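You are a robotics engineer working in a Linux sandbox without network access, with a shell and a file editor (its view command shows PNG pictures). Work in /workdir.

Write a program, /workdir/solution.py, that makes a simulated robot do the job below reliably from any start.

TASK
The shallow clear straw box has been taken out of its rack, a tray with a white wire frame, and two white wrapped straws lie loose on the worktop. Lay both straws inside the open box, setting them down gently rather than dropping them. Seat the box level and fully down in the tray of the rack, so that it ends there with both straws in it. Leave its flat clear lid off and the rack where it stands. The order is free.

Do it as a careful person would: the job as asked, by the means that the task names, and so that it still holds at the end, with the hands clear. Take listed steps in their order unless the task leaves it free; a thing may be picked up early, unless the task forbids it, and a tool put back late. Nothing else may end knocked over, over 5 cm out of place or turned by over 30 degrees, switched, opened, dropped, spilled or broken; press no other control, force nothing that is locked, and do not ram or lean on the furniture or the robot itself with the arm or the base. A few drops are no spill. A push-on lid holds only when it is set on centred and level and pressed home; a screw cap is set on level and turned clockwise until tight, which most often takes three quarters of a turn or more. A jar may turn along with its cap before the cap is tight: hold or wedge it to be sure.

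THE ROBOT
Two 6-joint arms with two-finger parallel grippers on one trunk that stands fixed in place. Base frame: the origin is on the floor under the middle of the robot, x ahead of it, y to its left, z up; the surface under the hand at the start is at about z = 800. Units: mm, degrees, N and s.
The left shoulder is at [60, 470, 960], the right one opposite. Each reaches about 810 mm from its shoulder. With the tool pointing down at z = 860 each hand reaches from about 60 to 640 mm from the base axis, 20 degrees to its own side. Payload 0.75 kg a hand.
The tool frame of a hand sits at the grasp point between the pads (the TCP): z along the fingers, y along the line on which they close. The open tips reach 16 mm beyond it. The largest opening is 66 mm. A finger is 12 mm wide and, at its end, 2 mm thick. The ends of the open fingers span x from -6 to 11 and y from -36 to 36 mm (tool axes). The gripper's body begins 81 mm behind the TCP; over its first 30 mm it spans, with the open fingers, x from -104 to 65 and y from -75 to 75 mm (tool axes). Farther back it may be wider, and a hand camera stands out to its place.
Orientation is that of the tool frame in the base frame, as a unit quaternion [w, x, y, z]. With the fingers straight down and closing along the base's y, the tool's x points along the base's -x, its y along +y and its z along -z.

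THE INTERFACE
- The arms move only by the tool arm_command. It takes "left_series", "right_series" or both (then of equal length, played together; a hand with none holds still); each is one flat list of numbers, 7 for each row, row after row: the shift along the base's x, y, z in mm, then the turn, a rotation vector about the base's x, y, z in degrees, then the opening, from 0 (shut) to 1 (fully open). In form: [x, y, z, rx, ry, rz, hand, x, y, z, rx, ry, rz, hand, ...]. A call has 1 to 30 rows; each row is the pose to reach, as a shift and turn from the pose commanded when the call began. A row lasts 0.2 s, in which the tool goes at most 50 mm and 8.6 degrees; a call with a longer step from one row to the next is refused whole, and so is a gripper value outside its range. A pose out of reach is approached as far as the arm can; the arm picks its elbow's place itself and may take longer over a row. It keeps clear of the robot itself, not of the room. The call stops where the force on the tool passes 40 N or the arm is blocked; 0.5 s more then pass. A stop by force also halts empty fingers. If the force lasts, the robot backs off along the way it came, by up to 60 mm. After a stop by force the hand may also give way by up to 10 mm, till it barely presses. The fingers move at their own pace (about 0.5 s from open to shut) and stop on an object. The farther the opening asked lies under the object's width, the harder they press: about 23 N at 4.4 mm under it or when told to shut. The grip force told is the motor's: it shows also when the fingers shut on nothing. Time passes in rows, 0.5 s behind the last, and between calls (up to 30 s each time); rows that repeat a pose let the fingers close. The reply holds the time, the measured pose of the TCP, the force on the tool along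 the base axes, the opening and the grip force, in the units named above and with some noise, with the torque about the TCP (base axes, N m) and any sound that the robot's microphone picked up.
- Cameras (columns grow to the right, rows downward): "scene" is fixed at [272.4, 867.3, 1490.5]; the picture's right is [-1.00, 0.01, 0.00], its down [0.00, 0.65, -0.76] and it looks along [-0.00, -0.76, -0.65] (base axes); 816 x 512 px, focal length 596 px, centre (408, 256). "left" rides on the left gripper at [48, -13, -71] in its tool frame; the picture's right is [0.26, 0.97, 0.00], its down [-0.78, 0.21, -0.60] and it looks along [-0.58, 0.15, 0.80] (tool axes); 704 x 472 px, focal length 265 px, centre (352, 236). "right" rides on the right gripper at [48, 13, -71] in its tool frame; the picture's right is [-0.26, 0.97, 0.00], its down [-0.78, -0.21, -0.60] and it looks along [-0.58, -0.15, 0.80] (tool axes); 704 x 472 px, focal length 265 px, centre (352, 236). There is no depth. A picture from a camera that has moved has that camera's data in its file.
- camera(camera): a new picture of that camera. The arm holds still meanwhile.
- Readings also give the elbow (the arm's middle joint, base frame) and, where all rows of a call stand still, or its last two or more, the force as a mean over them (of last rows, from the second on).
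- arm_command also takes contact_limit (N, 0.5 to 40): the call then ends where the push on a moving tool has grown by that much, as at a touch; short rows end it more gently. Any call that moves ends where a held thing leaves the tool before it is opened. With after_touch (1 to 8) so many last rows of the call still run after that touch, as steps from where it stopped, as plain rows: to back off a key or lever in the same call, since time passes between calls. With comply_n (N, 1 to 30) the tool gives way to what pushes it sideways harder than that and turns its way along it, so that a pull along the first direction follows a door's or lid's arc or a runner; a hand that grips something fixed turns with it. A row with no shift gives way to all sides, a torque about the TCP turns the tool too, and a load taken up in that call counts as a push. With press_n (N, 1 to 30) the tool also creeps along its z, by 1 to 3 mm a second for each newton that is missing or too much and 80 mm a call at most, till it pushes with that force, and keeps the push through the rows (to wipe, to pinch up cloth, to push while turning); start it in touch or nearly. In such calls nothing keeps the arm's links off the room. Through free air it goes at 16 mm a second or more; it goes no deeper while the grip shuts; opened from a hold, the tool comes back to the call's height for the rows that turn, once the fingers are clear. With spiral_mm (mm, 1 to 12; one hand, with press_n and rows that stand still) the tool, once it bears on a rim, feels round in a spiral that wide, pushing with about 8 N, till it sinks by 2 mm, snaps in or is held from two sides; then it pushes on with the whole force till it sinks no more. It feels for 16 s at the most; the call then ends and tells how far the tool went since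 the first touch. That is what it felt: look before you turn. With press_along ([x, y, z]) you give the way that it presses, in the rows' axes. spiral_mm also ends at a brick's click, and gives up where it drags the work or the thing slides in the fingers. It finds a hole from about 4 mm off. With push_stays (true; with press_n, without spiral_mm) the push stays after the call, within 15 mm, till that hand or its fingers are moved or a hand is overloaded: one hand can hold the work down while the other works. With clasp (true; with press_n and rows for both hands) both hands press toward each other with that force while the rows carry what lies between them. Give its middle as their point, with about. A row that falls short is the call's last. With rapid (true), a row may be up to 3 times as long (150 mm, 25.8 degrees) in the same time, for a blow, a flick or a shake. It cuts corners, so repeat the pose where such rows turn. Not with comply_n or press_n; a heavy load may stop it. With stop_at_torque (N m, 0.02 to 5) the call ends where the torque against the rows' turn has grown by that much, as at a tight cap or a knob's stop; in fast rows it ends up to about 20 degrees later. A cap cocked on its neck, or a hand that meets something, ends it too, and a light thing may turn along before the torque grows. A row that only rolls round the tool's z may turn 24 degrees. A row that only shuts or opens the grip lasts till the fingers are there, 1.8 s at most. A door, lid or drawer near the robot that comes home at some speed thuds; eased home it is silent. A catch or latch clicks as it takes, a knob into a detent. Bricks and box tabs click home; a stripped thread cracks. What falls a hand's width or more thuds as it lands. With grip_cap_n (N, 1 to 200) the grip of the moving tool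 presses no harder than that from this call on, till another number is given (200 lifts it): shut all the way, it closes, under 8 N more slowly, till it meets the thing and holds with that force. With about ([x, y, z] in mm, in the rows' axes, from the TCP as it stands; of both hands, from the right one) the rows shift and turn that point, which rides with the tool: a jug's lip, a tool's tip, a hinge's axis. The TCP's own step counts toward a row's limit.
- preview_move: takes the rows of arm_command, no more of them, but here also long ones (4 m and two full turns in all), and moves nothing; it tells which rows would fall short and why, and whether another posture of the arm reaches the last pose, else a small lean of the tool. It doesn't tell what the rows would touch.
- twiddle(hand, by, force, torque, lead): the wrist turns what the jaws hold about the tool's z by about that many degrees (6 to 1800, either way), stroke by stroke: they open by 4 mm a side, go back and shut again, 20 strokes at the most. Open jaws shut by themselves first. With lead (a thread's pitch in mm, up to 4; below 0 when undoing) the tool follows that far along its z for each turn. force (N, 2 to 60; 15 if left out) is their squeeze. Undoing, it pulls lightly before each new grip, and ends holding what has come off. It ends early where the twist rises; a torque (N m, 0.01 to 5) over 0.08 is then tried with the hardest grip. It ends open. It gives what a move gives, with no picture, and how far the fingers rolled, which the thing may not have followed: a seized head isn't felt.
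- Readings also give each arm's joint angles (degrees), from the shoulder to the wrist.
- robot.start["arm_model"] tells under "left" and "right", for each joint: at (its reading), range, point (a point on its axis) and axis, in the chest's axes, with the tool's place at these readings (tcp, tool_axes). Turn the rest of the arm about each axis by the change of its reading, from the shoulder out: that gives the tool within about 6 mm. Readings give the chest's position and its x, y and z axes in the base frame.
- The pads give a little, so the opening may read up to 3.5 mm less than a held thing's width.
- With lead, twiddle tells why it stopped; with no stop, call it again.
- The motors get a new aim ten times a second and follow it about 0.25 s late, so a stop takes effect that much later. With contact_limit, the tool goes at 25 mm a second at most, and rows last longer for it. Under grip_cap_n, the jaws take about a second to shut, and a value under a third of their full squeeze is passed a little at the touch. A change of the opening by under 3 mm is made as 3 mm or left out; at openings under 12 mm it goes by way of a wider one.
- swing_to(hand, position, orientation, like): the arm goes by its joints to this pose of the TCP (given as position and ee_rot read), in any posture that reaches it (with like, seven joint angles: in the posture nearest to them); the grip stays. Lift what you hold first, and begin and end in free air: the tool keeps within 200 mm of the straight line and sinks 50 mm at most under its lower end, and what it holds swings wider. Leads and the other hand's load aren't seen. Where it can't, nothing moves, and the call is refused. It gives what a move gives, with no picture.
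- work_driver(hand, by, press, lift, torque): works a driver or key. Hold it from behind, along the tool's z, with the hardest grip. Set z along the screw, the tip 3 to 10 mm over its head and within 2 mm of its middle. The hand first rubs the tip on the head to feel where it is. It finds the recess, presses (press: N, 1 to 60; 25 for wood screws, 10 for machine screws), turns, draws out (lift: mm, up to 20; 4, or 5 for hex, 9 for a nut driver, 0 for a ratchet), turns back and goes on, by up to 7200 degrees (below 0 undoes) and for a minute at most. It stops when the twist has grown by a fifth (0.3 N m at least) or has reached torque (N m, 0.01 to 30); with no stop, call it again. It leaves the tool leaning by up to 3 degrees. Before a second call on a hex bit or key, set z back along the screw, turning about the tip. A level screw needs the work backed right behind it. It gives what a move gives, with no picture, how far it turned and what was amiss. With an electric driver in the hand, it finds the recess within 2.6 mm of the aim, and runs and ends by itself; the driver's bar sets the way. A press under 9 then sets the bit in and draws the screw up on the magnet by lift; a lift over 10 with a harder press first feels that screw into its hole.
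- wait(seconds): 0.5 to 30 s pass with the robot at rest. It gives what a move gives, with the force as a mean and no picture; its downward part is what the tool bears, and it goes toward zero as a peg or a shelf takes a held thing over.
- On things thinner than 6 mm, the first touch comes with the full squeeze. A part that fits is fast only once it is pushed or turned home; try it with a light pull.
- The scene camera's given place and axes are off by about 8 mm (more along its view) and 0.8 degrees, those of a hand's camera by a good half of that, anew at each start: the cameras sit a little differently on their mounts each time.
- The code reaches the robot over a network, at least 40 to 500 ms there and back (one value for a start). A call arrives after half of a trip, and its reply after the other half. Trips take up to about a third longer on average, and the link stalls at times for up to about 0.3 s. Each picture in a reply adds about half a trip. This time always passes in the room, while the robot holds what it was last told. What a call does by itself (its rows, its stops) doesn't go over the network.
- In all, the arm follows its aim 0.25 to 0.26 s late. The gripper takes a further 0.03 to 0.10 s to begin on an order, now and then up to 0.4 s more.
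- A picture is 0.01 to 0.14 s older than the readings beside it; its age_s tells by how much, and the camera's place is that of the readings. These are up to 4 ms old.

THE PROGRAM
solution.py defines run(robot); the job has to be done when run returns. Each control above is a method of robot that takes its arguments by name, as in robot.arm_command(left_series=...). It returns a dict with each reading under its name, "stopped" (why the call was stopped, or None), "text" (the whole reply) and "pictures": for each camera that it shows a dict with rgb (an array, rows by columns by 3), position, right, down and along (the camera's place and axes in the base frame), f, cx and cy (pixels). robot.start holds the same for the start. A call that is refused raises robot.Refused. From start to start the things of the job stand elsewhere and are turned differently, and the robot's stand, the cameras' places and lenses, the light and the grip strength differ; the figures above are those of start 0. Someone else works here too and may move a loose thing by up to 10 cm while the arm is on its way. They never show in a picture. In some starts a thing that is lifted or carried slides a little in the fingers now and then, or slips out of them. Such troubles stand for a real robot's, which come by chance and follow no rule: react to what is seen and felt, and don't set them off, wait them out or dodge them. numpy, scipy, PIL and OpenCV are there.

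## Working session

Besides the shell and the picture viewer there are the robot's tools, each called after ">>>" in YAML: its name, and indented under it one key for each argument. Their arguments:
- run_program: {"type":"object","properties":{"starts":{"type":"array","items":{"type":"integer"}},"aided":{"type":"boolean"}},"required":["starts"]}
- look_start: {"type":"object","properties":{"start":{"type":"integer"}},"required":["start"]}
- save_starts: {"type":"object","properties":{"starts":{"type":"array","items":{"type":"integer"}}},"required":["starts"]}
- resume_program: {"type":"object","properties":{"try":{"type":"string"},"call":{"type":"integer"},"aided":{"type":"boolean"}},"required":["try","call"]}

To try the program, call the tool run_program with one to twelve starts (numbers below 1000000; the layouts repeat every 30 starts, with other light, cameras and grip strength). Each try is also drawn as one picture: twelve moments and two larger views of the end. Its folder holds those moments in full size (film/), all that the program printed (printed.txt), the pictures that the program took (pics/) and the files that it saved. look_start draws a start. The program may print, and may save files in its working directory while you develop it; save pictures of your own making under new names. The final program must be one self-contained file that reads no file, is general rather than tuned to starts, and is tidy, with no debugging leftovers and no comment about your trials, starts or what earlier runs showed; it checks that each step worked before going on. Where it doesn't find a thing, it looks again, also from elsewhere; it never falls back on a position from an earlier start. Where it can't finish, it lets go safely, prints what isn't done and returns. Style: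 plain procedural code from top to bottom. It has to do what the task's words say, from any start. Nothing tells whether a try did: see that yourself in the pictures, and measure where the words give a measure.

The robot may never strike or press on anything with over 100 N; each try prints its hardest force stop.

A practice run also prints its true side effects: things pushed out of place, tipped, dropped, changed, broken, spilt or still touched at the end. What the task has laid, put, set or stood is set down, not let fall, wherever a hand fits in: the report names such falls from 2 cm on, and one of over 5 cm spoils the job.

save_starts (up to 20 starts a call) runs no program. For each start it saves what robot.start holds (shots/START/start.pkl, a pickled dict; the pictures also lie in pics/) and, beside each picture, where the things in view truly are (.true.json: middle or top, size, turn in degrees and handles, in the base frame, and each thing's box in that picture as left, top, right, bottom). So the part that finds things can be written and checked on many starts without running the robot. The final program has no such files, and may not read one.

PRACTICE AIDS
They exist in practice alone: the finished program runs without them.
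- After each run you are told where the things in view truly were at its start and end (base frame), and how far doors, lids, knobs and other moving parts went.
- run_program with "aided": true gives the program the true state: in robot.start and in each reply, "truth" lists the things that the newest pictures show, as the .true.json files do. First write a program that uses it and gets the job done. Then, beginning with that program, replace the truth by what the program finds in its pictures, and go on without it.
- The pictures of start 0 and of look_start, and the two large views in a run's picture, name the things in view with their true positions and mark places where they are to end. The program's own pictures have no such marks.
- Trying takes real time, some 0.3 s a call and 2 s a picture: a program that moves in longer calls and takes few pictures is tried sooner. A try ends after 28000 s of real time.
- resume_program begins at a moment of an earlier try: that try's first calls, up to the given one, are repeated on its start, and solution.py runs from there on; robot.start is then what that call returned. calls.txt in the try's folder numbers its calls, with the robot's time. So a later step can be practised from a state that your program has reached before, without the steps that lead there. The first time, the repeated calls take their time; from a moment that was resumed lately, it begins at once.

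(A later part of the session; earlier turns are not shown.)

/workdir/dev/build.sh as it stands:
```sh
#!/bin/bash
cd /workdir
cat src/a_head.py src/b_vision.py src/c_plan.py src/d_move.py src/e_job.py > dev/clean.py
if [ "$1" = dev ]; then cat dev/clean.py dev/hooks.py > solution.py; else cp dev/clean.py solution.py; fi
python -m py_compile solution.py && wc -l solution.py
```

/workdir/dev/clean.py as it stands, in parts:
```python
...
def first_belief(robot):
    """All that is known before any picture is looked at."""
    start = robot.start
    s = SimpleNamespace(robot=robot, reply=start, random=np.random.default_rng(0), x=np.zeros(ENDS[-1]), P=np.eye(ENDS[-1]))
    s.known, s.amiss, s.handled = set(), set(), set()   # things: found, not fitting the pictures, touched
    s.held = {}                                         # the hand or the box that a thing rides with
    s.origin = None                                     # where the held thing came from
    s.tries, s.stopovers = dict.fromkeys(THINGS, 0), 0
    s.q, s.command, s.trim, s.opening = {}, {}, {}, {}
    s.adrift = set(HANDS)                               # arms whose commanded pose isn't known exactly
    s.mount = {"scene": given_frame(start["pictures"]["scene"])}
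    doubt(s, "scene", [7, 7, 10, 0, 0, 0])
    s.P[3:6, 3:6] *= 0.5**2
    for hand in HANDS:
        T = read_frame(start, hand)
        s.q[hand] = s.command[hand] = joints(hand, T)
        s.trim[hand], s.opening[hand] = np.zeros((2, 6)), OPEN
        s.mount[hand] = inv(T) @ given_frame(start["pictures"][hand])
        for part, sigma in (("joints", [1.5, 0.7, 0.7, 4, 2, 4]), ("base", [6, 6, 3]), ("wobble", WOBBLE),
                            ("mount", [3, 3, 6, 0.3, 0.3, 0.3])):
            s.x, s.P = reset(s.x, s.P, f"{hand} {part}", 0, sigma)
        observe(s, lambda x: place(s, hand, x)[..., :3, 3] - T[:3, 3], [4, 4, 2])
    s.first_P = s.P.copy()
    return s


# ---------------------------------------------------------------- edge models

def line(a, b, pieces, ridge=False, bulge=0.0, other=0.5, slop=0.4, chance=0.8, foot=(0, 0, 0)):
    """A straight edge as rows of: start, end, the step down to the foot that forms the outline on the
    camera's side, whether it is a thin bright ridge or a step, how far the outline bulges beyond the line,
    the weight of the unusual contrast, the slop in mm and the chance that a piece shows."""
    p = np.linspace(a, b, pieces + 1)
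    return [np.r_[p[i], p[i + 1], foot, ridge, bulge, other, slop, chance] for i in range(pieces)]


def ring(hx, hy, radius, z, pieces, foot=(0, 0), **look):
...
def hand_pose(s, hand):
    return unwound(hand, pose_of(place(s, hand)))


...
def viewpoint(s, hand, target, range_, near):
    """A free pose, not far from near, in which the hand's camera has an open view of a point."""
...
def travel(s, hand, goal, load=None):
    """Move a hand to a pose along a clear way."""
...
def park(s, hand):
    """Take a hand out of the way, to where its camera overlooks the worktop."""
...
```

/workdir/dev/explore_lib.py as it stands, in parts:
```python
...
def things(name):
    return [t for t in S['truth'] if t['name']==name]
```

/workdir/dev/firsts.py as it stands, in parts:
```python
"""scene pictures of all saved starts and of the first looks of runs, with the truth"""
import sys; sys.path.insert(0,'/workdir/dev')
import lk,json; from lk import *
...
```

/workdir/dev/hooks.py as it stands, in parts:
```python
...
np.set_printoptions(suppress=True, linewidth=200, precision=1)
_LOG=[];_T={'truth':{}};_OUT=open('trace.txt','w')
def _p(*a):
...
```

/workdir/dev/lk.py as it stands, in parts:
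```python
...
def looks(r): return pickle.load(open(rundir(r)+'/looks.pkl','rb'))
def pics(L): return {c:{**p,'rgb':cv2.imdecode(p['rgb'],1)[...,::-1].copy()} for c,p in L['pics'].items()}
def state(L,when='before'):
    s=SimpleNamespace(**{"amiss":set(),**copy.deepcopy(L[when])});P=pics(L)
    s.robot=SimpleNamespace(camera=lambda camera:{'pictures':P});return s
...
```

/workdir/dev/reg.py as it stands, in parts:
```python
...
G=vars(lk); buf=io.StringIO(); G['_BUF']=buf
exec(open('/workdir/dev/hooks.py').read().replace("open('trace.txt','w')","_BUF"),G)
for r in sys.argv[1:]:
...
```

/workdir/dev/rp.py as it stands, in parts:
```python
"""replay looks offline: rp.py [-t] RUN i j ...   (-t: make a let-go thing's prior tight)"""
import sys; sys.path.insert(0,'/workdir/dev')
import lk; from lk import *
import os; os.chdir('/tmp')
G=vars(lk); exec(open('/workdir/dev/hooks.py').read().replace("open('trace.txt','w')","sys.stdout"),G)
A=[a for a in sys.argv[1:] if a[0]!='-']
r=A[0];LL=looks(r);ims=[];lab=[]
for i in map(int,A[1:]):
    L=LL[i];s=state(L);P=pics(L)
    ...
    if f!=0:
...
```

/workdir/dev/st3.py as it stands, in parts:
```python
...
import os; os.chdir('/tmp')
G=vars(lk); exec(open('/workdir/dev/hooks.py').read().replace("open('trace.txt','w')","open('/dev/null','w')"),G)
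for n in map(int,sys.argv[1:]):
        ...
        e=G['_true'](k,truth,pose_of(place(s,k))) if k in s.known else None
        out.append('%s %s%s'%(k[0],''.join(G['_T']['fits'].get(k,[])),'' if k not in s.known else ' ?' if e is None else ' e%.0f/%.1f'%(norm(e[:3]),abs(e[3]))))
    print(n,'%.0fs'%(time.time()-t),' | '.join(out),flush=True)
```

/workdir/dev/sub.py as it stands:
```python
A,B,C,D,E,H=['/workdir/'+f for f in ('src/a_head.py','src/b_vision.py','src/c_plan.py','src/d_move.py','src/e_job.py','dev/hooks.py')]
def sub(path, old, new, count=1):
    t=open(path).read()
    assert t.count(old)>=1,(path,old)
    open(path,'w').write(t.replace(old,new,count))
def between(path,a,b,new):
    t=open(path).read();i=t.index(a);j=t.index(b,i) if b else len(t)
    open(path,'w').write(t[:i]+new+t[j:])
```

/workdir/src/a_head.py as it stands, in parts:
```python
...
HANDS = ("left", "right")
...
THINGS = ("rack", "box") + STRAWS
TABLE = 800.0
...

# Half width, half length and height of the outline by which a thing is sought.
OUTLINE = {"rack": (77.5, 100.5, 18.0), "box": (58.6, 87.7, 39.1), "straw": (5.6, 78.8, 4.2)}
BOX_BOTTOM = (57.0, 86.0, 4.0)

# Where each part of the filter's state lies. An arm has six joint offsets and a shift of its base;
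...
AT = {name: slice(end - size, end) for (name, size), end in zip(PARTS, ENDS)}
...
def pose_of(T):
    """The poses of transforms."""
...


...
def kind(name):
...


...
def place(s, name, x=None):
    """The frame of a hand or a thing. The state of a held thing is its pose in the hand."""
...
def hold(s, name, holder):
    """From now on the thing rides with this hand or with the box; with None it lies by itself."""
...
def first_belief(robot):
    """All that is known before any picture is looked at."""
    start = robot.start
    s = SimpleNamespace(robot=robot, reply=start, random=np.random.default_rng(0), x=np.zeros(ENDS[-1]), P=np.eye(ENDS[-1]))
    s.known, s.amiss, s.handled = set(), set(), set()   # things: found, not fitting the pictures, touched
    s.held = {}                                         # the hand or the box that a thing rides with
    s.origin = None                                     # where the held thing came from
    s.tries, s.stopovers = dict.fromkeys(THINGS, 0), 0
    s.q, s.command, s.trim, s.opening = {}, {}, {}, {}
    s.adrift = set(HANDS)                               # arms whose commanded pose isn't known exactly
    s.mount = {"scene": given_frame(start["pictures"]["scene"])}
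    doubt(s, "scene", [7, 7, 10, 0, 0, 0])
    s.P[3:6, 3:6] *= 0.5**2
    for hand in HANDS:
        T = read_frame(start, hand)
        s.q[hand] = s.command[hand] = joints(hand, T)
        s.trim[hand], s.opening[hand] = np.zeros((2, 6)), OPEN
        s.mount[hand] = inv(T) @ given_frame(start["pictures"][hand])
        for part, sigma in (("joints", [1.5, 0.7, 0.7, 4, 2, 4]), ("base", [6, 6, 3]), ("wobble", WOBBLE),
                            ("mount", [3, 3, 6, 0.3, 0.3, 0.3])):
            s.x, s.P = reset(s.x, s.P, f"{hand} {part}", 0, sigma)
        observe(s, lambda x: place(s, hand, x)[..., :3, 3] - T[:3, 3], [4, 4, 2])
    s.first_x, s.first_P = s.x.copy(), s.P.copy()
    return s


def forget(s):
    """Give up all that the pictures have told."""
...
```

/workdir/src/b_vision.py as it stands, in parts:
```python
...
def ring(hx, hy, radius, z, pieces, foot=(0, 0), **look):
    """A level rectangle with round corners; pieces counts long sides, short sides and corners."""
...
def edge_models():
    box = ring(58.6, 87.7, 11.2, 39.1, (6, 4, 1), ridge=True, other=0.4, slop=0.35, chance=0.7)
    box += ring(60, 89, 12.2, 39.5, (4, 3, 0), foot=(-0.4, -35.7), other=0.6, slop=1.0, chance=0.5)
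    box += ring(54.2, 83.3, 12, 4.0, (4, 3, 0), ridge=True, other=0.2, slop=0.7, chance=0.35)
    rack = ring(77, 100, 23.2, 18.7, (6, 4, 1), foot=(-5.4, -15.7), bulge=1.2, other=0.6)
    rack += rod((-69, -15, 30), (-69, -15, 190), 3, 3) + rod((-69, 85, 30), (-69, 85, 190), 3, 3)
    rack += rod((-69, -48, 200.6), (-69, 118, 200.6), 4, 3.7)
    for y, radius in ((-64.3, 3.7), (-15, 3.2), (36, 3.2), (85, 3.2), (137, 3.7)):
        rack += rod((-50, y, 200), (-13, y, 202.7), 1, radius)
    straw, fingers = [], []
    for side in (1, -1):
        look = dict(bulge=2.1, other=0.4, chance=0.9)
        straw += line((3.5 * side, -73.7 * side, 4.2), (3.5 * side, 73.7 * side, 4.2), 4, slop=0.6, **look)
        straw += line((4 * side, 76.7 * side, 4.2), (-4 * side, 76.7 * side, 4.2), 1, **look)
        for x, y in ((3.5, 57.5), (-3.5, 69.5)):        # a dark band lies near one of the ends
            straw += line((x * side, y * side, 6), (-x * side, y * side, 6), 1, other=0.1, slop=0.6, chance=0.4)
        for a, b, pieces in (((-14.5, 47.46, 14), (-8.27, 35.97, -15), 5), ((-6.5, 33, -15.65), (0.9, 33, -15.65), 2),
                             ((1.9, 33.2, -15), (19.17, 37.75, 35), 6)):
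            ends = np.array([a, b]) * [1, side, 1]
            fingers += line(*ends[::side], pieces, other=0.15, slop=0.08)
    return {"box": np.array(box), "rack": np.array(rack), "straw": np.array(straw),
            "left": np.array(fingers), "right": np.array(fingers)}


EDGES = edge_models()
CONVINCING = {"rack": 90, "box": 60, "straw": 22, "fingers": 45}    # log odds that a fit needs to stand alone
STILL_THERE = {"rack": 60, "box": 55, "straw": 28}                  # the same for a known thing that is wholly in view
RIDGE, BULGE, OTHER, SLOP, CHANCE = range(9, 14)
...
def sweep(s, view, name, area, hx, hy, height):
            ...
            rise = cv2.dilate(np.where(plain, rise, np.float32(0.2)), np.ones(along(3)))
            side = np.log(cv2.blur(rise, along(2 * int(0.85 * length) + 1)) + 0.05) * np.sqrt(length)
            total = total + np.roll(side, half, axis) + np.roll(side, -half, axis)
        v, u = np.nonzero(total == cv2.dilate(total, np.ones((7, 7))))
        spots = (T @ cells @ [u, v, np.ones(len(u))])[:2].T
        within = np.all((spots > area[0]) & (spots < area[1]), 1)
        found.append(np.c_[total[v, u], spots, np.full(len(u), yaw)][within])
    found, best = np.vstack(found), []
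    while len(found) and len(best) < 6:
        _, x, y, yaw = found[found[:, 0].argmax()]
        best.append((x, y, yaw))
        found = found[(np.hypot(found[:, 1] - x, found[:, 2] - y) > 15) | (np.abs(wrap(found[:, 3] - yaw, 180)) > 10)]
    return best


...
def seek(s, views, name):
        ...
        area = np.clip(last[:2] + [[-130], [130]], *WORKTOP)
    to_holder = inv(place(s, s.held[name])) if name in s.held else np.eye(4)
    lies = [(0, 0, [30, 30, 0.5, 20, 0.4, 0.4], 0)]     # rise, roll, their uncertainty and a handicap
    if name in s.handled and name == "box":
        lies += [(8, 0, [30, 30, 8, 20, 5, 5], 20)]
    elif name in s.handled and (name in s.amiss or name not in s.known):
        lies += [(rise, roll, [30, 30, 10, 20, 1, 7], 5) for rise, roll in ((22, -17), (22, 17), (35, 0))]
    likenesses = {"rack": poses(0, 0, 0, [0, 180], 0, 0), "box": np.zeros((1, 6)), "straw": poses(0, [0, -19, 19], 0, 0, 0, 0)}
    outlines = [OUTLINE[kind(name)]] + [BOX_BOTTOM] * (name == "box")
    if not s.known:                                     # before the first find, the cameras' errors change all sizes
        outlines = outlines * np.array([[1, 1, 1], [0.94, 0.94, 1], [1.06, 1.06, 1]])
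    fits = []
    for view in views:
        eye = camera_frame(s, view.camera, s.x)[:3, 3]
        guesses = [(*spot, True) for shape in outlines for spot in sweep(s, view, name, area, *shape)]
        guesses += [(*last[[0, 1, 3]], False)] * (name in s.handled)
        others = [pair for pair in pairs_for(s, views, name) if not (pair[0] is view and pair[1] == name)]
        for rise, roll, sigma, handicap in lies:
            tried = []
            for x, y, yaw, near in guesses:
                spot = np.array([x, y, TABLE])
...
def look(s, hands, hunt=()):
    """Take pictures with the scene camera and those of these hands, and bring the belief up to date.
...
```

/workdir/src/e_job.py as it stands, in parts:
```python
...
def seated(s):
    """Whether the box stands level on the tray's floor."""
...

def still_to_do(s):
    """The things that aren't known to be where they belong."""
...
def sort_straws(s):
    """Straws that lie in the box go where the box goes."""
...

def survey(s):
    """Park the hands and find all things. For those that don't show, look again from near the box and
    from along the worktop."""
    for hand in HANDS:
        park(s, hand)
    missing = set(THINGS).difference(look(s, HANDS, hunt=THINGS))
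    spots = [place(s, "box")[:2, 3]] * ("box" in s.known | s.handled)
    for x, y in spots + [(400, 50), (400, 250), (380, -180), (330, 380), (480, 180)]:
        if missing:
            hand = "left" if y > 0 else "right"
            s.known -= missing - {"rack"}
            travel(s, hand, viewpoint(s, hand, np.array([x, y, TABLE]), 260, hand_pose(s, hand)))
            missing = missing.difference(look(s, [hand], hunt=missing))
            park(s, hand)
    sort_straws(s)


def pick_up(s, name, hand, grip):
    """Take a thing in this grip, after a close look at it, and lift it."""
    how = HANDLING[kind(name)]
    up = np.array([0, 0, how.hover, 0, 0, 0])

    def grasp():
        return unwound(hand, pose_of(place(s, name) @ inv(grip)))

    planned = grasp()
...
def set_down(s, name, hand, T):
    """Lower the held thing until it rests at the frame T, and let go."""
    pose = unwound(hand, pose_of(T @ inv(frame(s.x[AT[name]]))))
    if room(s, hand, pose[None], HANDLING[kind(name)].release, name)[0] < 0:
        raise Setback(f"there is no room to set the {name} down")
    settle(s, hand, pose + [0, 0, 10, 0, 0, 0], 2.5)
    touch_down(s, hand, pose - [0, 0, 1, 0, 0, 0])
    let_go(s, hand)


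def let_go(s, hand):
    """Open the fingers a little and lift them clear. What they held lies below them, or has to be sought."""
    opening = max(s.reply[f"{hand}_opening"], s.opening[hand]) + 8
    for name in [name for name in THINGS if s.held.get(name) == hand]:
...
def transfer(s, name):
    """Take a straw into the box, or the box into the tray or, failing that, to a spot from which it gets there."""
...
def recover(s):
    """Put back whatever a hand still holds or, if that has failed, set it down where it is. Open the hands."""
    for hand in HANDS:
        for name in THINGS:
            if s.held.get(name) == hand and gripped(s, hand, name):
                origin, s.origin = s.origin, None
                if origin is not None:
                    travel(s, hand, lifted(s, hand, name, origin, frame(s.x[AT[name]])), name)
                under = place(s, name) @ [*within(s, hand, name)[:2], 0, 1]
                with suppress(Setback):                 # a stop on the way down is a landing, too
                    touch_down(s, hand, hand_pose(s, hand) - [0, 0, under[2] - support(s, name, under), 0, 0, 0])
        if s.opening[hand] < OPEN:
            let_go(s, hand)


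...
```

```bash
cd /workdir && export OMP_NUM_THREADS=1 OPENBLAS_NUM_THREADS=1 && cat > /tmp/ed.py <<'EOF'
import sys; sys.path.insert(0,'/workdir/dev')
from sub import *
sub(B,'''    rack = ring(77, 100, 23.2, 18.7, (6, 4, 1), foot=(-5.4, -15.7), bulge=1.2, other=0.6)
''','''    rack = ring(77, 100, 23.2, 18.7, (4, 3, 1), bulge=1.2, other=0.3, chance=0.6)
    rack += ring(77, 100, 23.2, 18.7, (4, 3, 1), foot=(-5.4, -15.7), bulge=1.2, other=0.6, chance=0.7)
''')
between(B,'    outlines = [OUTLINE[kind(name)]] +','    fits = []\n','''    outlines = [OUTLINE[kind(name)]] + INNER_OUTLINES[kind(name)]
''')
sub(A,'''BOX_BOTTOM = (57.0, 86.0, 4.0)
''','''INNER_OUTLINES = {"rack": [(73.0, 94.5, 18.0)], "box": [(57.0, 86.0, 4.0)], "straw": []}
''')
sub(A,'# Half width, half length and height of the outline by which a thing is sought.','# Half width, half length and height of a thing\'s outline, and of those that stand out more in some light.')
sub(B,'len(best) < 6:','len(best) < 7:')
sub(B,'CONVINCING = {"rack": 90, "box": 60, "straw": 22, "fingers": 45}    #','CONVINCING = {"rack": 105, "box": 60, "straw": 22, "fingers": 45}   #')
sub(B,'STILL_THERE = {"rack": 60,','STILL_THERE = {"rack": 70,')
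between(E,'def survey(s):','def pick_up(','''def survey(s):
    """Park the hands and find all things. For those that don't show, look again from near the box and
    from along the worktop. If that was in vain the last time, begin from nothing."""
    for hand in HANDS:
        park(s, hand)
    if s.known != set(THINGS) and s.searched:
        forget(s)
    missing = set(THINGS).difference(look(s, HANDS, hunt=THINGS))
    spots = [place(s, "box")[:2, 3]] * ("box" in s.known | s.handled)
    for x, y in spots + [(400, 50), (400, 250), (380, -180), (330, 380), (480, 180)]:
        if missing:
            hand = "left" if y > 0 else "right"
            s.known -= missing - {"rack"}
            travel(s, hand, viewpoint(s, hand, np.array([x, y, TABLE]), 260, hand_pose(s, hand)))
            missing = missing.difference(look(s, [hand], hunt=missing))
            park(s, hand)
    sort_straws(s)


''')
EOF
python /tmp/ed.py && sed -n '/^def run/,$p' src/e_job.py
```

```text
def run(robot):
    s = first_belief(robot)
    for hand in HANDS:
        fit_fingers(s, hand, robot.start["pictures"][hand])
        with suppress(Setback, robot.Refused):
            draw_back(s, hand)
    for rounds_left in range(14, -1, -1):
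        try:
            recover(s)
            survey(s)
            if not still_to_do(s):
                break
            if rounds_left > 1:
                transfer(s, min(still_to_do(s), key=lambda name: s.tries[name] // 4))
        except (Setback, robot.Refused) as setback:
            print("Setback:", setback)
    print("Not done: " + ", ".join(still_to_do(s)) if still_to_do(s) else "Both straws lie in the box, and the box is seated.")
```

```bash
cd /workdir && export OMP_NUM_THREADS=1 OPENBLAS_NUM_THREADS=1 && cat > /tmp/ed.py <<'EOF'
import sys; sys.path.insert(0,'/workdir/dev')
from sub import *
between(E,'def survey(s):','    missing = set(THINGS)','''def survey(s):
    """Find all things from where the hands are parked. For those that don't show, look again from near the box
    and from along the worktop."""
''')
between(A,'    s.first_x, s.first_P =',None,'''    s.first_P = s.P.copy()
    return s


def forget(s):
    """Give up all that the pictures have told, in case it is at fault. The things' last places remain as hints."""
    for name in THINGS:
        hold(s, name, None)
    for part in set(AT) - set(THINGS):
        s.x[AT[part]] = 0
    s.P, s.known, s.amiss = s.first_P.copy(), set(), set()


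''')
sub(E,'''set it down where it is. Open the hands."""''','''set it down where it is. Park the hands."""''')
sub(E,'''            let_go(s, hand)


def draw_back''','''            let_go(s, hand)
    for hand in HANDS:
        park(s, hand)


def draw_back''')
between(E,'    for rounds_left in',None,'''    setbacks = 0
    for rounds_left in range(16, -1, -1):
        try:
            recover(s)
            if setbacks >= 3 and rounds_left > 2:
                forget(s)
                setbacks = 0
            survey(s)
            if not still_to_do(s):
                break
            if rounds_left > 1:
                transfer(s, min(still_to_do(s), key=lambda name: s.tries[name] // 4))
                setbacks = 0
        except (Setback, robot.Refused) as setback:
            print("Setback:", setback)
            setbacks += 1
    print("Not done: " + ", ".join(still_to_do(s)) if still_to_do(s) else "Both straws lie in the box, and the box is seated.")
''')
EOF
python /tmp/ed.py && dev/build.sh dev && python dev/rp.py 68s11 0; (python dev/st3.py 11 21 22 25 26 29 34 36 1004 1008 > /tmp/b1.txt 2>&1 &) ; python dev/st3.py 1006 1007 1010 1014 1015 1016 1017 1019 1020 1039 > /tmp/b2.txt 2>&1; sleep 20; cat /tmp/b1.txt /tmp/b2.txt | cut -c1-230
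```

```text
1441 solution.py
   register left [ 0.8 -3.7  2.3  1.1 -2.  -1. ] 
   register right [-1.8  0.1  0.   4.   0.2 -0.2] 
#3 LOOK 0 ['scene', 'left', 'right'] hunt ['rack', 'box', 'first straw', 'second straw'] 39.3s
     rack   slr [ 412.8 -159.9  800.1  -89.1   -0.    -0.1]  [156 117] | t462/1.0 [446 149] ERR [ 0.8  5.1  0.1 -0.1  0. ]
     box    slr [378.3  28.1 799.8 -77.    0.1   0. ]  [66 24 11] | t187/1.0 [179 68 64] ERR [ 1.3  4.  -0.2 -1.   0. ]
     first  slr [385.2 254.5 800.2  -6.8   0.1  -0.1]  [19 15] | [74 37] ERR [1.3 6.5 0.2 0.2 0. ]
     second sl- [316.7 138.7 799.9  84.2  -0.   -0. ]  [19 15] | [45 11] ERR [ 0.7  4.7 -0.1 -0.8  0. ]
11 43s r [132 117]|t333/0.8[316] e1/0.1 | b [63 11 8]|t178/1.0[173 157 68] e1/0.5 | f [21]|[59 54 22] e2/0.6 | s [21]|[58 43 30] e2/0.0
21 34s r [135 117]|t358/0.8[341 75] e3/0.1 | b [130]|t278/1.0[262] e2/0.4 | f [39]|t96/1.0[87] e2/0.1 | s [39]|t110/1.0[97] e2/0.3
22 49s r [37 35 35]|[115 113 97] e43/177.2 | b [135 132 46] e14/0.7 | f [13 -14] | s [13 -14]
25 31s r [139 139]|t351/0.6[333 144] e3/0.1 | b [133]|t249/0.9[235] e4/0.5 | f [42 42]|t116/1.0[103] e3/0.1 | s [42]|t66/1.0[55 44] e4/0.1
26 28s r [203]|t373/1.0[352] e1/0.4 | b [111]|t210/0.9[199 63] e2/0.1 | f [40]|t74/1.0[62 58 49] e3/0.2 | s [38]|t61/1.0[50] e2/0.8
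29 32s r [201]|t417/1.0[396 258] e1/0.8 | b [66]|t222/1.0[211 44] e3/1.9 | f [38]|t83/1.0[71] e7/1.0 | s [37]|t93/1.0[80] e8/1.6
34 30s r [123]|t341/0.7[322 72] e3/0.0 | b [68 35]|t219/1.0[206] e3/0.7 | f [38]|t118/1.0[105 77 33] e4/0.2 | s [37]|t96/1.0[84] e4/0.8
36 29s r [203 149 141]|t461/1.0[443 364] e2/0.4 | b [68]|t223/0.8[206 73] e3/0.0 | f [41 41]|t137/1.0[125 40] e3/0.5 | s [41]|t88/1.0[76 71] e4/0.2
1004 36s r [112 110 93]|t332/0.9[315 239] e4/0.3 | b [76]|t245/1.0[231 118] e5/0.7 | f [12 11]|[59] e8/0.8 | s [12 11]|[25] e11/0.4
1008 44s r [88 87]|[252 232 86] e1/0.4 | b [183 172 97] e2/0.4 | f [83 70 -9] e3/0.4 | s [72 69 -10] e4/0.2
1006 34s r [205 123 121]|t402/1.0[383] e4/0.2 | b [146]|t326/1.0[310] e4/0.0 | f [44]|t142/1.0[129] e4/0.2 | s [40]|t116/1.0[103 91] e4/0.6
1007 36s r [157 131]|t365/0.8[352 282 73] e5/0.0 | b [140]|t235/0.9[220 85 62] e6/0.0 | f [38]|t94/1.0[81] e6/0.0 | s [37]|t111/1.0[99] e6/0.4
1010 40s r [164]|t316/0.7[299 279 -16] e5/1.0 | b [59 40]|[163 87 87] e5/0.5 | f [36]|t106/1.0[91] e4/0.1 | s [35]|t78/1.0[66] e4/0.4
1014 33s r [204]|t368/1.0[350 222] e3/0.1 | b [90 38]|t248/0.8[232 127 33] e2/0.0 | f [39]|t81/1.0[69 47] e3/0.6 | s [38]|t120/1.0[107 82] e2/0.3
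1015 31s r [142 75]|t312/0.9[294 19] e6/0.5 | b [110]|t247/1.0[231 115] e5/0.8 | f [38 38]|t107/1.0[96] e3/0.8 | s [38]|t87/1.0[74] e2/0.4
1016 31s r [176 51 49]|t380/1.0[361 230 87] e5/0.5 | b [137]|t299/1.0[284] e5/0.1 | f [37]|t112/1.0[100 75 40] e7/0.4 | s [37]|t109/1.0[95] e6/0.6
1017 36s r [225]|t419/1.0[400 57 21] e2/0.0 | b [48 29]|[146 49 12] e2/0.3 | f [41]|t102/1.0[90] e3/0.0 | s [26]|t101/1.0[89] e1/0.2
1019 35s r [167 109]|t340/0.8[322 24 19] e4/0.8 | b [48 30]|[119 118] e5/0.9 | f [36]|t56/1.0[54] e4/0.6 | s [32]|t87/1.0[76] e3/0.2
1020 37s r [110]|t363/0.9[346 272] e3/0.6 | b [44 36]|[117 111 -1] e9/1.0 | f [31 23]|t97/1.0[85 47] e8/0.9 | s [10 9 8]|[56] e11/0.6
1039 34s r [209 128]|t409/0.8[392 293 121] e7/0.6 | b [62]|t223/1.0[210 69 68] e5/0.8 | f [22 19]|t77/1.0[74 67] e19/1.2 | s []|[40 34 32] e1/0.1
```

```bash
cd /workdir && export OMP_NUM_THREADS=1 OPENBLAS_NUM_THREADS=1 && cat > dev/fl.py <<'EOF'
"""replay the first look of runs"""
import sys; sys.path.insert(0,'/workdir/dev')
import lk; from lk import *
import os; os.chdir('/tmp')
G=vars(lk); exec(open('/workdir/dev/hooks.py').read().replace("open('trace.txt','w')","open('/dev/null','w')"),G)
for r in sys.argv[1:]:
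    L=looks(r)[0];s=state(L);P=pics(L)
    s.robot=G['_Robot'](SimpleNamespace(start=None,Refused=None,camera=lambda camera:{'pictures':P,'truth':L['truth']}))
    t=time.time();seen=G['look'](s,HANDS,THINGS);out=[]
    for k in THINGS:
        e=G['_true'](k,L['truth'],pose_of(place(s,k))) if k in s.known else None
        out.append('%s %s%s'%(k[0],''.join(G['_T']['fits'].get(k,[])),'' if k not in s.known else ' ?' if e is None else ' e%.0f/%.1f'%(norm(e[:3]),abs(e[3]))))
    print(r,'%.0fs'%(time.time()-t),' | '.join(out),flush=True)
EOF
(python dev/fl.py 64s22 64s1 64s2 64s3 64s6 64s8 61s0 61s4 61s5 61s7 61s20 > /tmp/b1.txt 2>&1 &) ; python dev/fl.py 67s12 67s15 67s19 68s9 68s10 68s13 68s14 68s16 68s17 68s18 > /tmp/b2.txt 2>&1; sleep 40; cat /tmp/b1.txt /tmp/b2.txt | cut -c1-230
```

```text
64s22 33s r [160 73]|t295/1.0[278 6 -7] e2/0.4 | b [143]|t275/1.0[261] e1/0.1 | f [40]|t115/1.0[99] e2/0.2 | s [31]|t115/1.0[102] e2/0.2
64s1 38s r [191 108]|t542/1.0[521 284 66] e1/0.0 | b [54 49]|[163 99 81] e2/0.5 | f [28]|t124/1.0[113 55] e3/0.4 | s [24]|t87/1.0[75] e2/0.3
64s2 30s r [217 143 139]|t506/1.0[487 286] e2/0.6 | b [116 107]|t266/0.9[252 95 80] e1/0.4 | f [41]|t102/1.0[91] e1/0.6 | s [30]|t70/0.6[59] e0/0.6
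64s3 29s r [124 72]|t453/1.0[437 119] e5/0.9 | b [106]|t253/1.0[236] e2/0.1 | f [38]|t107/1.0[94] e2/0.5 | s [36]|t100/1.0[87] e1/0.1
64s6 28s r [245 135]|t658/1.0[640] e3/0.3 | b [101]|t233/1.0[218 44 12] e2/0.3 | f [40]|t105/1.0[92] e2/0.1 | s [34]|t112/1.0[101] e2/0.2
64s8 28s r [231 129]|t532/1.0[514 169 109] e2/0.2 | b [121]|t203/1.0[190] e3/0.1 | f [37]|t97/1.0[84] e2/0.0 | s [37]|t101/1.0[88] e2/0.3
61s0 26s r [200]|t563/1.0[546 325] e2/0.2 | b [143]|t269/1.0[253 6 -9] e3/1.0 | f [40]|t103/1.0[91] e3/0.3 | s [39]|t99/1.0[86] e4/0.5
61s4 27s r [188]|t468/1.0[452 224 104] e1/0.2 | b [131]|t328/1.0[313 50 -8] e1/0.1 | f [36]|t98/1.0[85] e1/0.4 | s [35]|t116/1.0[104 32] e1/0.3
61s5 27s r [172 171]|t409/1.0[400 244 96] e4/0.6 | b [122]|t164/1.0[143 25 23] e3/0.1 | f [41 41]|t104/1.0[92] e3/0.3 | s [41]|t111/1.0[103] e4/0.3
61s7 28s r [221 107 83]|t436/1.0[432 220 133] e5/0.4 | b [70 61]|t206/1.0[196 92 88] e7/0.5 | f [39]|t100/1.0[89] e4/0.3 | s [15]|[73 28 -73] e4/0.4
61s20 24s r [258]|t438/1.0[423 282] e1/0.4 | b [63 52]|t255/1.0[246] e1/0.1 | f [35]|t105/1.0[92] e2/0.1 | s [33]|t92/1.0[83] e1/0.2
67s12 31s r [252]|t621/1.0[602 351 179] e3/0.2 | b [101]|t217/1.0[202 55 50] e3/0.7 | f [37]|t99/1.0[86] e2/0.2 | s [25]|t73/1.0[61 52] e4/0.9
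67s15 32s r [248 143]|t528/1.0[509 304 89] e3/0.4 | b [65 64]|t137/1.0[123 21] e5/0.8 | f [37]|t115/1.0[107 43] e4/0.6 | s [32]|t94/1.0[83 76] e4/0.4
67s19 31s r [235 113]|t447/1.0[427 -14 -14] e2/0.2 | b [63 63 39]|t150/1.0[136 46 16] e3/0.4 | f [38]|t97/1.0[86] e1/0.3 | s [37]|t94/1.0[95 80 75] e2/0.1
68s9 29s r [148 98]|t465/1.0[448 256] e5/0.3 | b [149]|t327/1.0[313] e3/0.3 | f [40]|t103/1.0[91] e2/0.3 | s [39]|t63/1.0[52] e4/0.1
68s10 28s r [251 148]|t572/1.0[550 147 79] e3/0.0 | b [126 36]|t230/0.9[212 128 126] e3/0.8 | f [35]|t116/1.0[104] e2/0.5 | s [39 39]|t110/1.0[107] e2/0.7
68s13 29s r [209]|t523/1.0[504 290 112] e2/0.2 | b [82 80 56]|t228/1.0[218 73] e3/0.6 | f [36]|t98/1.0[87] e3/0.0 | s [35]|t92/1.0[88] e2/0.0
68s14 26s r [148 59]|t465/1.0[451] e2/0.2 | b [94 39]|t167/0.9[160 76] e2/0.1 | f [43 39]|t93/1.0[85] e2/0.3 | s [39]|t123/1.0[115 62] e2/0.2
68s16 28s r [201 101]|t458/1.0[439 265 106] e5/0.3 | b [95 64]|t180/1.0[172 94 85] e5/0.1 | f [38]|t98/1.0[86] e4/0.0 | s [38 36]|t98/1.0[86] e3/0.5
68s17 27s r [189 95]|t434/1.0[419 223 148] e1/0.1 | b [74]|t192/1.0[182] e2/0.2 | f [40]|t103/1.0[90] e3/0.1 | s [39]|t102/1.0[90] e2/0.4
68s18 26s r [182 113 110]|t441/1.0[426 -1 -16] e3/0.1 | b [105 104]|t224/0.8[208 70] e2/0.5 | f [38]|t134/1.0[122] e3/0.1 | s [32]|t127/1.0[115] e3/0.1
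```

>>> run_program:
  starts: [11,42,45,49,51,53,54,55]
  aided: true

```text
start 11: the program ran to its end; ended at 637 s after 251 calls; force stops 0; side effects: none; picture: runs/071_start11/film.png
truly, at the start (base frame, mm): wrapped straw middle [316.0, 134.0, 803.0], turned 85.0 degrees; clear straw box middle [377.0, 24.0, 820.0], turned 104.0 degrees; wrapped straw middle [384.0, 248.0, 803.0], turned 173.0 degrees; cup rack top [412.0, -165.0, 804.0], turned -89.0 degrees; cup rack middle [434.0, -165.0, 904.0], turned -89.0 degrees; bottle cap middle [616.0, 441.0, 917.0], turned -30.0 degrees; bottle cap middle [671.0, 399.0, 954.0], turned -20.0 degrees; sesame oil bottle middle [616.0, 441.0, 870.0], turned -30.0 degrees; bottle cap middle [663.0, 456.0, 930.0], turned -50.0 degrees; vinegar bottle middle [671.0, 399.0, 880.0], turned -20.0 degrees; chilli oil bottle middle [663.0, 456.0, 877.0], turned -50.0 degrees; bottle cap middle [731.0, 413.0, 981.0], turned 2.0 degrees; jar lid middle [638.0, 528.0, 902.0], turned -90.0 degrees
truly, at the end (base frame, mm): wrapped straw middle [413.0, -182.0, 811.0], turned 111.0 degrees; clear straw box middle [413.0, -169.0, 824.0], turned 92.0 degrees; wrapped straw middle [414.0, -152.0, 811.0], turned 112.0 degrees; cup rack top [412.0, -165.0, 804.0], turned -89.0 degrees; straw box lid middle [330.0, -550.0, 802.0], turned -90.0 degrees; cup rack middle [434.0, -165.0, 904.0], turned -89.0 degrees; bottle cap middle [616.0, 441.0, 917.0], turned -30.0 degrees; glove box middle [450.0, 650.0, 821.0], turned -90.0 degrees
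truly, parts that move: turntable tray turns from 0 (shut) to 360 (open) degrees: -0 at the start, -0 to -0 on the way, -0 at the end; top left unit drawer slides from 0 (shut) to 273 (open) mm: 0 at the start, 0 to 0 on the way, 0 at the end; left sink cupboard door turns from 0 (shut) to 108 (open) degrees: 0 at the start, 0 to 0 on the way, 0 at the end; right sink cupboard door turns from 0 (shut) to 108 (open) degrees: 0 at the start, 0 to 0 on the way, 0 at the end
Both straws lie in the box, and the box is seated.

start 42: the program ran to its end; ended at 630 s after 283 calls; force stops 0; side effects: none; picture: runs/071_start42/film.png
truly, at the start (base frame, mm): wrapped straw middle [439.0, 191.0, 803.0], turned -101.0 degrees; clear straw box middle [295.0, 79.0, 820.0], turned -90.0 degrees; wrapped straw middle [289.0, 296.0, 803.0], turned -130.0 degrees; cup rack top [420.0, -100.0, 804.0], turned 90.0 degrees; cup rack middle [398.0, -100.0, 904.0], turned 90.0 degrees; bottle cap middle [616.0, 491.0, 917.0], turned -30.0 degrees; bottle cap middle [671.0, 449.0, 954.0], turned -20.0 degrees; sesame oil bottle middle [616.0, 491.0, 870.0], turned -30.0 degrees
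truly, at the end (base frame, mm): wrapped straw middle [421.0, -111.0, 811.0], turned 71.0 degrees; clear straw box middle [421.0, -98.0, 824.0], turned 90.0 degrees; wrapped straw middle [422.0, -81.0, 811.0], turned -110.0 degrees; cup rack top [420.0, -100.0, 804.0], turned 90.0 degrees; straw box lid middle [330.0, -500.0, 802.0], turned -90.0 degrees; cup rack middle [398.0, -100.0, 904.0], turned 90.0 degrees; bottle cap middle [616.0, 491.0, 917.0], turned -30.0 degrees
truly, parts that move: turntable tray turns from 0 (shut) to 360 (open) degrees: -0 at the start, -0 to -0 on the way, -0 at the end; left sink cupboard door turns from 0 (shut) to 108 (open) degrees: 0 at the start, 0 to 0 on the way, 0 at the end
Setback: the second straw is no longer where it was
Setback: the box has slid in the fingers
Both straws lie in the box, and the box is seated.

start 45: the program ran to its end; ended at 434 s after 184 calls; force stops 0; side effects: none; picture: runs/071_start45/film.png
truly, at the start (base frame, mm): wrapped straw middle [348.0, 89.0, 803.0], turned -108.0 degrees; clear straw box middle [289.0, -94.0, 820.0], turned -100.0 degrees; wrapped straw middle [413.0, 234.0, 803.0], turned -77.0 degrees; cup rack top [343.0, -292.0, 804.0], turned 93.0 degrees; cup rack middle [321.0, -293.0, 904.0], turned 93.0 degrees; bottle cap middle [616.0, 341.0, 917.0], turned -30.0 degrees; bottle cap middle [671.0, 299.0, 954.0], turned -20.0 degrees; sesame oil bottle middle [616.0, 341.0, 870.0], turned -30.0 degrees; vinegar bottle middle [671.0, 299.0, 880.0], turned -20.0 degrees; bottle cap middle [663.0, 356.0, 930.0], turned -50.0 degrees; chilli oil bottle middle [663.0, 356.0, 877.0], turned -50.0 degrees; bottle cap middle [731.0, 313.0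, 981.0], turned 2.0 degrees
truly, at the end (base frame, mm): wrapped straw middle [345.0, -304.0, 811.0], turned -106.0 degrees; clear straw box middle [344.0, -289.0, 824.0], turned -86.0 degrees; wrapped straw middle [343.0, -274.0, 811.0], turned -106.0 degrees; cup rack top [343.0, -292.0, 804.0], turned 93.0 degrees; cup rack middle [321.0, -293.0, 904.0], turned 93.0 degrees; glove box middle [450.0, 550.0, 821.0], turned -90.0 degrees; straw box lid middle [330.0, -650.0, 802.0], turned -90.0 degrees; bottle cap middle [616.0, 341.0, 917.0], turned -30.0 degrees
truly, parts that move: left sink cupboard door turns from 0 (shut) to 108 (open) degrees: 0 at the start, 0 to 0 on the way, 0 at the end; top left unit drawer slides from 0 (shut) to 273 (open) mm: 0 at the start, 0 to 0 on the way, 0 at the end; turntable tray turns from 0 (shut) to 360 (open) degrees: -0 at the start, -0 to -0 on the way, -0 at the end
Setback: the first straw is no longer where it was
Both straws lie in the box, and the box is seated.

start 49: the program ran to its end; ended at 525 s after 209 calls; force stops 0; side effects: none; picture: runs/071_start49/film.png
truly, at the start (base frame, mm): wrapped straw middle [449.0, 152.0, 803.0], turned -69.0 degrees; clear straw box middle [324.0, 7.0, 820.0], turned 87.0 degrees; wrapped straw middle [336.0, 337.0, 803.0], turned 160.0 degrees; cup rack top [310.0, -218.0, 804.0], turned 153.0 degrees; cup rack middle [300.0, -238.0, 904.0], turned 153.0 degrees; bottle cap middle [616.0, 441.0, 917.0], turned -30.0 degrees; bottle cap middle [671.0, 399.0, 954.0], turned -20.0 degrees; sesame oil bottle middle [616.0, 441.0, 870.0], turned -30.0 degrees; bottle cap middle [663.0, 456.0, 930.0], turned -50.0 degrees; vinegar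 bottle middle [671.0, 399.0, 880.0], turned -20.0 degrees; bottle cap middle [731.0, 413.0, 981.0], turned 2.0 degrees; chilli oil bottle middle [663.0, 456.0, 877.0], turned -50.0 degrees; bottle cap middle [711.0, 481.0, 1035.0], turned -10.0 degrees
truly, at the end (base frame, mm): wrapped straw middle [322.0, -224.0, 811.0], turned 173.0 degrees; clear straw box middle [309.0, -218.0, 824.0], turned -27.0 degrees; wrapped straw middle [297.0, -211.0, 811.0], turned -6.0 degrees; cup rack top [310.0, -218.0, 804.0], turned 153.0 degrees; cup rack middle [300.0, -238.0, 904.0], turned 153.0 degrees; straw box lid middle [330.0, -550.0, 802.0], turned -90.0 degrees; bottle cap middle [616.0, 441.0, 917.0], turned -30.0 degrees; glove box middle [450.0, 650.0, 821.0], turned -90.0 degrees
truly, parts that move: turntable tray turns from 0 (shut) to 360 (open) degrees: -0 at the start, -0 to -0 on the way, -0 at the end; left sink cupboard door turns from 0 (shut) to 108 (open) degrees: 0 at the start, 0 to 0 on the way, 0 at the end; top left unit drawer slides from 0 (shut) to 273 (open) mm: 0 at the start, 0 to 0 on the way, 0 at the end; right sink cupboard door turns from 0 (shut) to 108 (open) degrees: 0 at the start, 0 to 0 on the way, 0 at the end
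Both straws lie in the box, and the box is seated.

start 51: the program ran to its end; ended at 506 s after 209 calls; force stops 0; side effects: none; picture: runs/071_start51/film.png
truly, at the start (base frame, mm): wrapped straw middle [322.0, 140.0, 803.0], turned -97.0 degrees; clear straw box middle [321.0, 13.0, 820.0], turned 84.0 degrees; wrapped straw middle [378.0, 285.0, 803.0], turned -125.0 degrees; cup rack top [420.0, -150.0, 804.0], turned 90.0 degrees; cup rack middle [398.0, -150.0, 904.0], turned 90.0 degrees; bottle cap middle [616.0, 441.0, 917.0], turned -30.0 degrees; bottle cap middle [671.0, 399.0, 954.0], turned -20.0 degrees
truly, at the end (base frame, mm): wrapped straw middle [421.0, -139.0, 811.0], turned 72.0 degrees; clear straw box middle [423.0, -152.0, 824.0], turned -89.0 degrees; wrapped straw middle [420.0, -169.0, 811.0], turned 73.0 degrees; cup rack top [424.0, -153.0, 804.0], turned 89.0 degrees; straw box lid middle [330.0, -550.0, 802.0], turned -90.0 degrees; cup rack middle [402.0, -152.0, 904.0], turned 89.0 degrees; bottle cap middle [616.0, 441.0, 917.0], turned -30.0 degrees; glove box middle [450.0, 650.0, 821.0], turned -90.0 degrees; sesame oil bottle middle [616.0, 441.0, 870.0], turned -30.0 degrees
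truly, parts that move: top left unit drawer slides from 0 (shut) to 273 (open) mm: 0 at the start, 0 to 0 on the way, 0 at the end; turntable tray turns from 0 (shut) to 360 (open) degrees: -0 at the start, -0 to -0 on the way, -0 at the end; left sink cupboard door turns from 0 (shut) to 108 (open) degrees: 0 at the start, 0 to 0 on the way, 0 at the end
Both straws lie in the box, and the box is seated.

start 53: the program ran to its end; ended at 748 s after 358 calls; force stops 0; side effects: none; picture: runs/071_start53/film.png
truly, at the start (base frame, mm): wrapped straw middle [390.0, 150.0, 803.0], turned -90.0 degrees; clear straw box middle [456.0, 65.0, 820.0], turned -87.0 degrees; wrapped straw middle [287.0, 203.0, 803.0], turned 70.0 degrees; cup rack top [396.0, -152.0, 804.0], turned 84.0 degrees; cup rack middle [374.0, -150.0, 904.0], turned 84.0 degrees; bottle cap middle [616.0, 441.0, 917.0], turned -30.0 degrees; bottle cap middle [671.0, 399.0, 954.0], turned -20.0 degrees; sesame oil bottle middle [616.0, 441.0, 870.0], turned -30.0 degrees; vinegar bottle middle [671.0, 399.0, 880.0], turned -20.0 degrees; bottle cap middle [663.0, 456.0, 930.0], turned -50.0 degrees; bottle cap middle [731.0, 413.0, 981.0], turned 2.0 degrees; chilli oil bottle middle [663.0, 456.0, 877.0], turned -50.0 degrees; bottle cap middle [711.0, 481.0, 1035.0], turned -10.0 degrees; jar lid middle [638.0, 528.0, 902.0], turned -90.0 degrees
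truly, at the end (base frame, mm): wrapped straw middle [398.0, -138.0, 811.0], turned 64.0 degrees; clear straw box middle [396.0, -151.0, 824.0], turned 84.0 degrees; wrapped straw middle [396.0, -165.0, 811.0], turned -116.0 degrees; cup rack top [396.0, -152.0, 804.0], turned 84.0 degrees; straw box lid middle [330.0, -550.0, 802.0], turned -90.0 degrees; cup rack middle [374.0, -150.0, 904.0], turned 84.0 degrees; bottle cap middle [616.0, 441.0, 917.0], turned -30.0 degrees; glove box middle [450.0, 650.0, 821.0], turned -90.0 degrees
truly, parts that move: left sink cupboard door turns from 0 (shut) to 108 (open) degrees: 0 at the start, 0 to 0 on the way, 0 at the end
Setback: the first straw does not get over its place
Setback: the box has slid in the fingers
Both straws lie in the box, and the box is seated.

start 54: the program ran to its end; ended at 541 s after 218 calls; force stops 0; side effects: none; picture: runs/071_start54/film.png
truly, at the start (base frame, mm): wrapped straw middle [366.0, 163.0, 803.0], turned -84.0 degrees; clear straw box middle [342.0, -17.0, 820.0], turned -97.0 degrees; wrapped straw middle [477.0, 273.0, 803.0], turned -15.0 degrees; cup rack top [394.0, -235.0, 804.0], turned -175.0 degrees; cup rack middle [396.0, -257.0, 904.0], turned -175.0 degrees; bottle cap middle [666.0, 391.0, 917.0], turned -30.0 degrees; sesame oil bottle middle [666.0, 391.0, 870.0], turned -30.0 degrees; bottle cap middle [721.0, 349.0, 954.0], turned -20.0 degrees; bottle cap middle [713.0, 406.0, 930.0], turned -50.0 degrees; vinegar bottle middle [721.0, 349.0, 880.0], turned -20.0 degrees; chilli oil bottle middle [713.0, 406.0, 877.0], turned -50.0 degrees
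truly, at the end (base frame, mm): wrapped straw middle [405.0, -234.0, 811.0], turned 163.0 degrees; clear straw box middle [391.0, -234.0, 824.0], turned -175.0 degrees; wrapped straw middle [379.0, -236.0, 811.0], turned -14.0 degrees; cup rack top [394.0, -235.0, 804.0], turned -175.0 degrees; cup rack middle [396.0, -257.0, 904.0], turned -175.0 degrees; straw box lid middle [380.0, -600.0, 802.0], turned -90.0 degrees; glove box middle [500.0, 600.0, 821.0], turned -90.0 degrees; top left unit drawer middle [399.0, 505.0, 689.0], slid to 0.0 (shut 0.0, open 273.0)
truly, parts that move: top left unit drawer slides from 0 (shut) to 273 (open) mm: 0 at the start, 0 to 0 on the way, 0 at the end; left sink cupboard door turns from 0 (shut) to 108 (open) degrees: 0 at the start, 0 to 0 on the way, 0 at the end; turntable tray turns from 0 (shut) to 360 (open) degrees: -0 at the start, -0 to -0 on the way, -0 at the end; right sink cupboard door turns from 0 (shut) to 108 (open) degrees: 0 at the start, 0 to 0 on the way, 0 at the end
Setback: the right arm was stopped: stopped in row 11 (right hand): the held thing left the tool; the commanded pose is now the measured one
Both straws lie in the box, and the box is seated.

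start 55: the program ran to its end; ended at 835 s after 306 calls; force stops 0; side effects: none; picture: runs/071_start55/film.png
truly, at the start (base frame, mm): wrapped straw middle [363.0, 185.0, 803.0], turned -90.0 degrees; clear straw box middle [431.0, 62.0, 820.0], turned -88.0 degrees; wrapped straw middle [370.0, 352.0, 803.0], turned -15.0 degrees; cup rack top [337.0, -119.0, 804.0], turned 87.0 degrees; cup rack middle [315.0, -118.0, 904.0], turned 87.0 degrees; bottle cap middle [616.0, 441.0, 917.0], turned -30.0 degrees; bottle cap middle [671.0, 399.0, 954.0], turned -20.0 degrees; bottle cap middle [663.0, 456.0, 930.0], turned -50.0 degrees; sesame oil bottle middle [616.0, 441.0, 870.0], turned -30.0 degrees; bottle cap middle [711.0, 481.0, 1035.0], turned -10.0 degrees; vinegar bottle middle [671.0, 399.0, 880.0], turned -20.0 degrees; bottle cap middle [731.0, 413.0, 981.0], turned 2.0 degrees; jar lid middle [638.0, 528.0, 902.0], turned -90.0 degrees; chilli oil bottle middle [663.0, 456.0, 877.0], turned -50.0 degrees; pepper jar middle [638.0, 528.0, 863.0], turned -90.0 degrees; soy sauce bottle middle [711.0, 481.0, 930.0], turned -10.0 degrees
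truly, at the end (base frame, mm): wrapped straw middle [338.0, -104.0, 811.0], turned -112.0 degrees; clear straw box middle [339.0, -115.0, 824.0], turned -91.0 degrees; wrapped straw middle [340.0, -132.0, 811.0], turned -112.0 degrees; cup rack top [337.0, -119.0, 804.0], turned 87.0 degrees; straw box lid middle [330.0, -550.0, 802.0], turned -90.0 degrees; cup rack middle [315.0, -118.0, 904.0], turned 87.0 degrees; bottle cap middle [616.0, 441.0, 917.0], turned -30.0 degrees; glove box middle [450.0, 650.0, 821.0], turned -90.0 degrees; sesame oil bottle middle [616.0, 441.0, 870.0], turned -30.0 degrees
truly, parts that move: turntable tray turns from 0 (shut) to 360 (open) degrees: -0 at the start, -0 to -0 on the way, -0 at the end; left sink cupboard door turns from 0 (shut) to 108 (open) degrees: 0 at the start, 0 to 0 on the way, 0 at the end
Setback: the second straw does not get over its place
Setback: the left arm was stopped: stopped in row 9 (left hand): the held thing left the tool; the commanded pose is now the measured one
Both straws lie in the box, and the box is seated.
```

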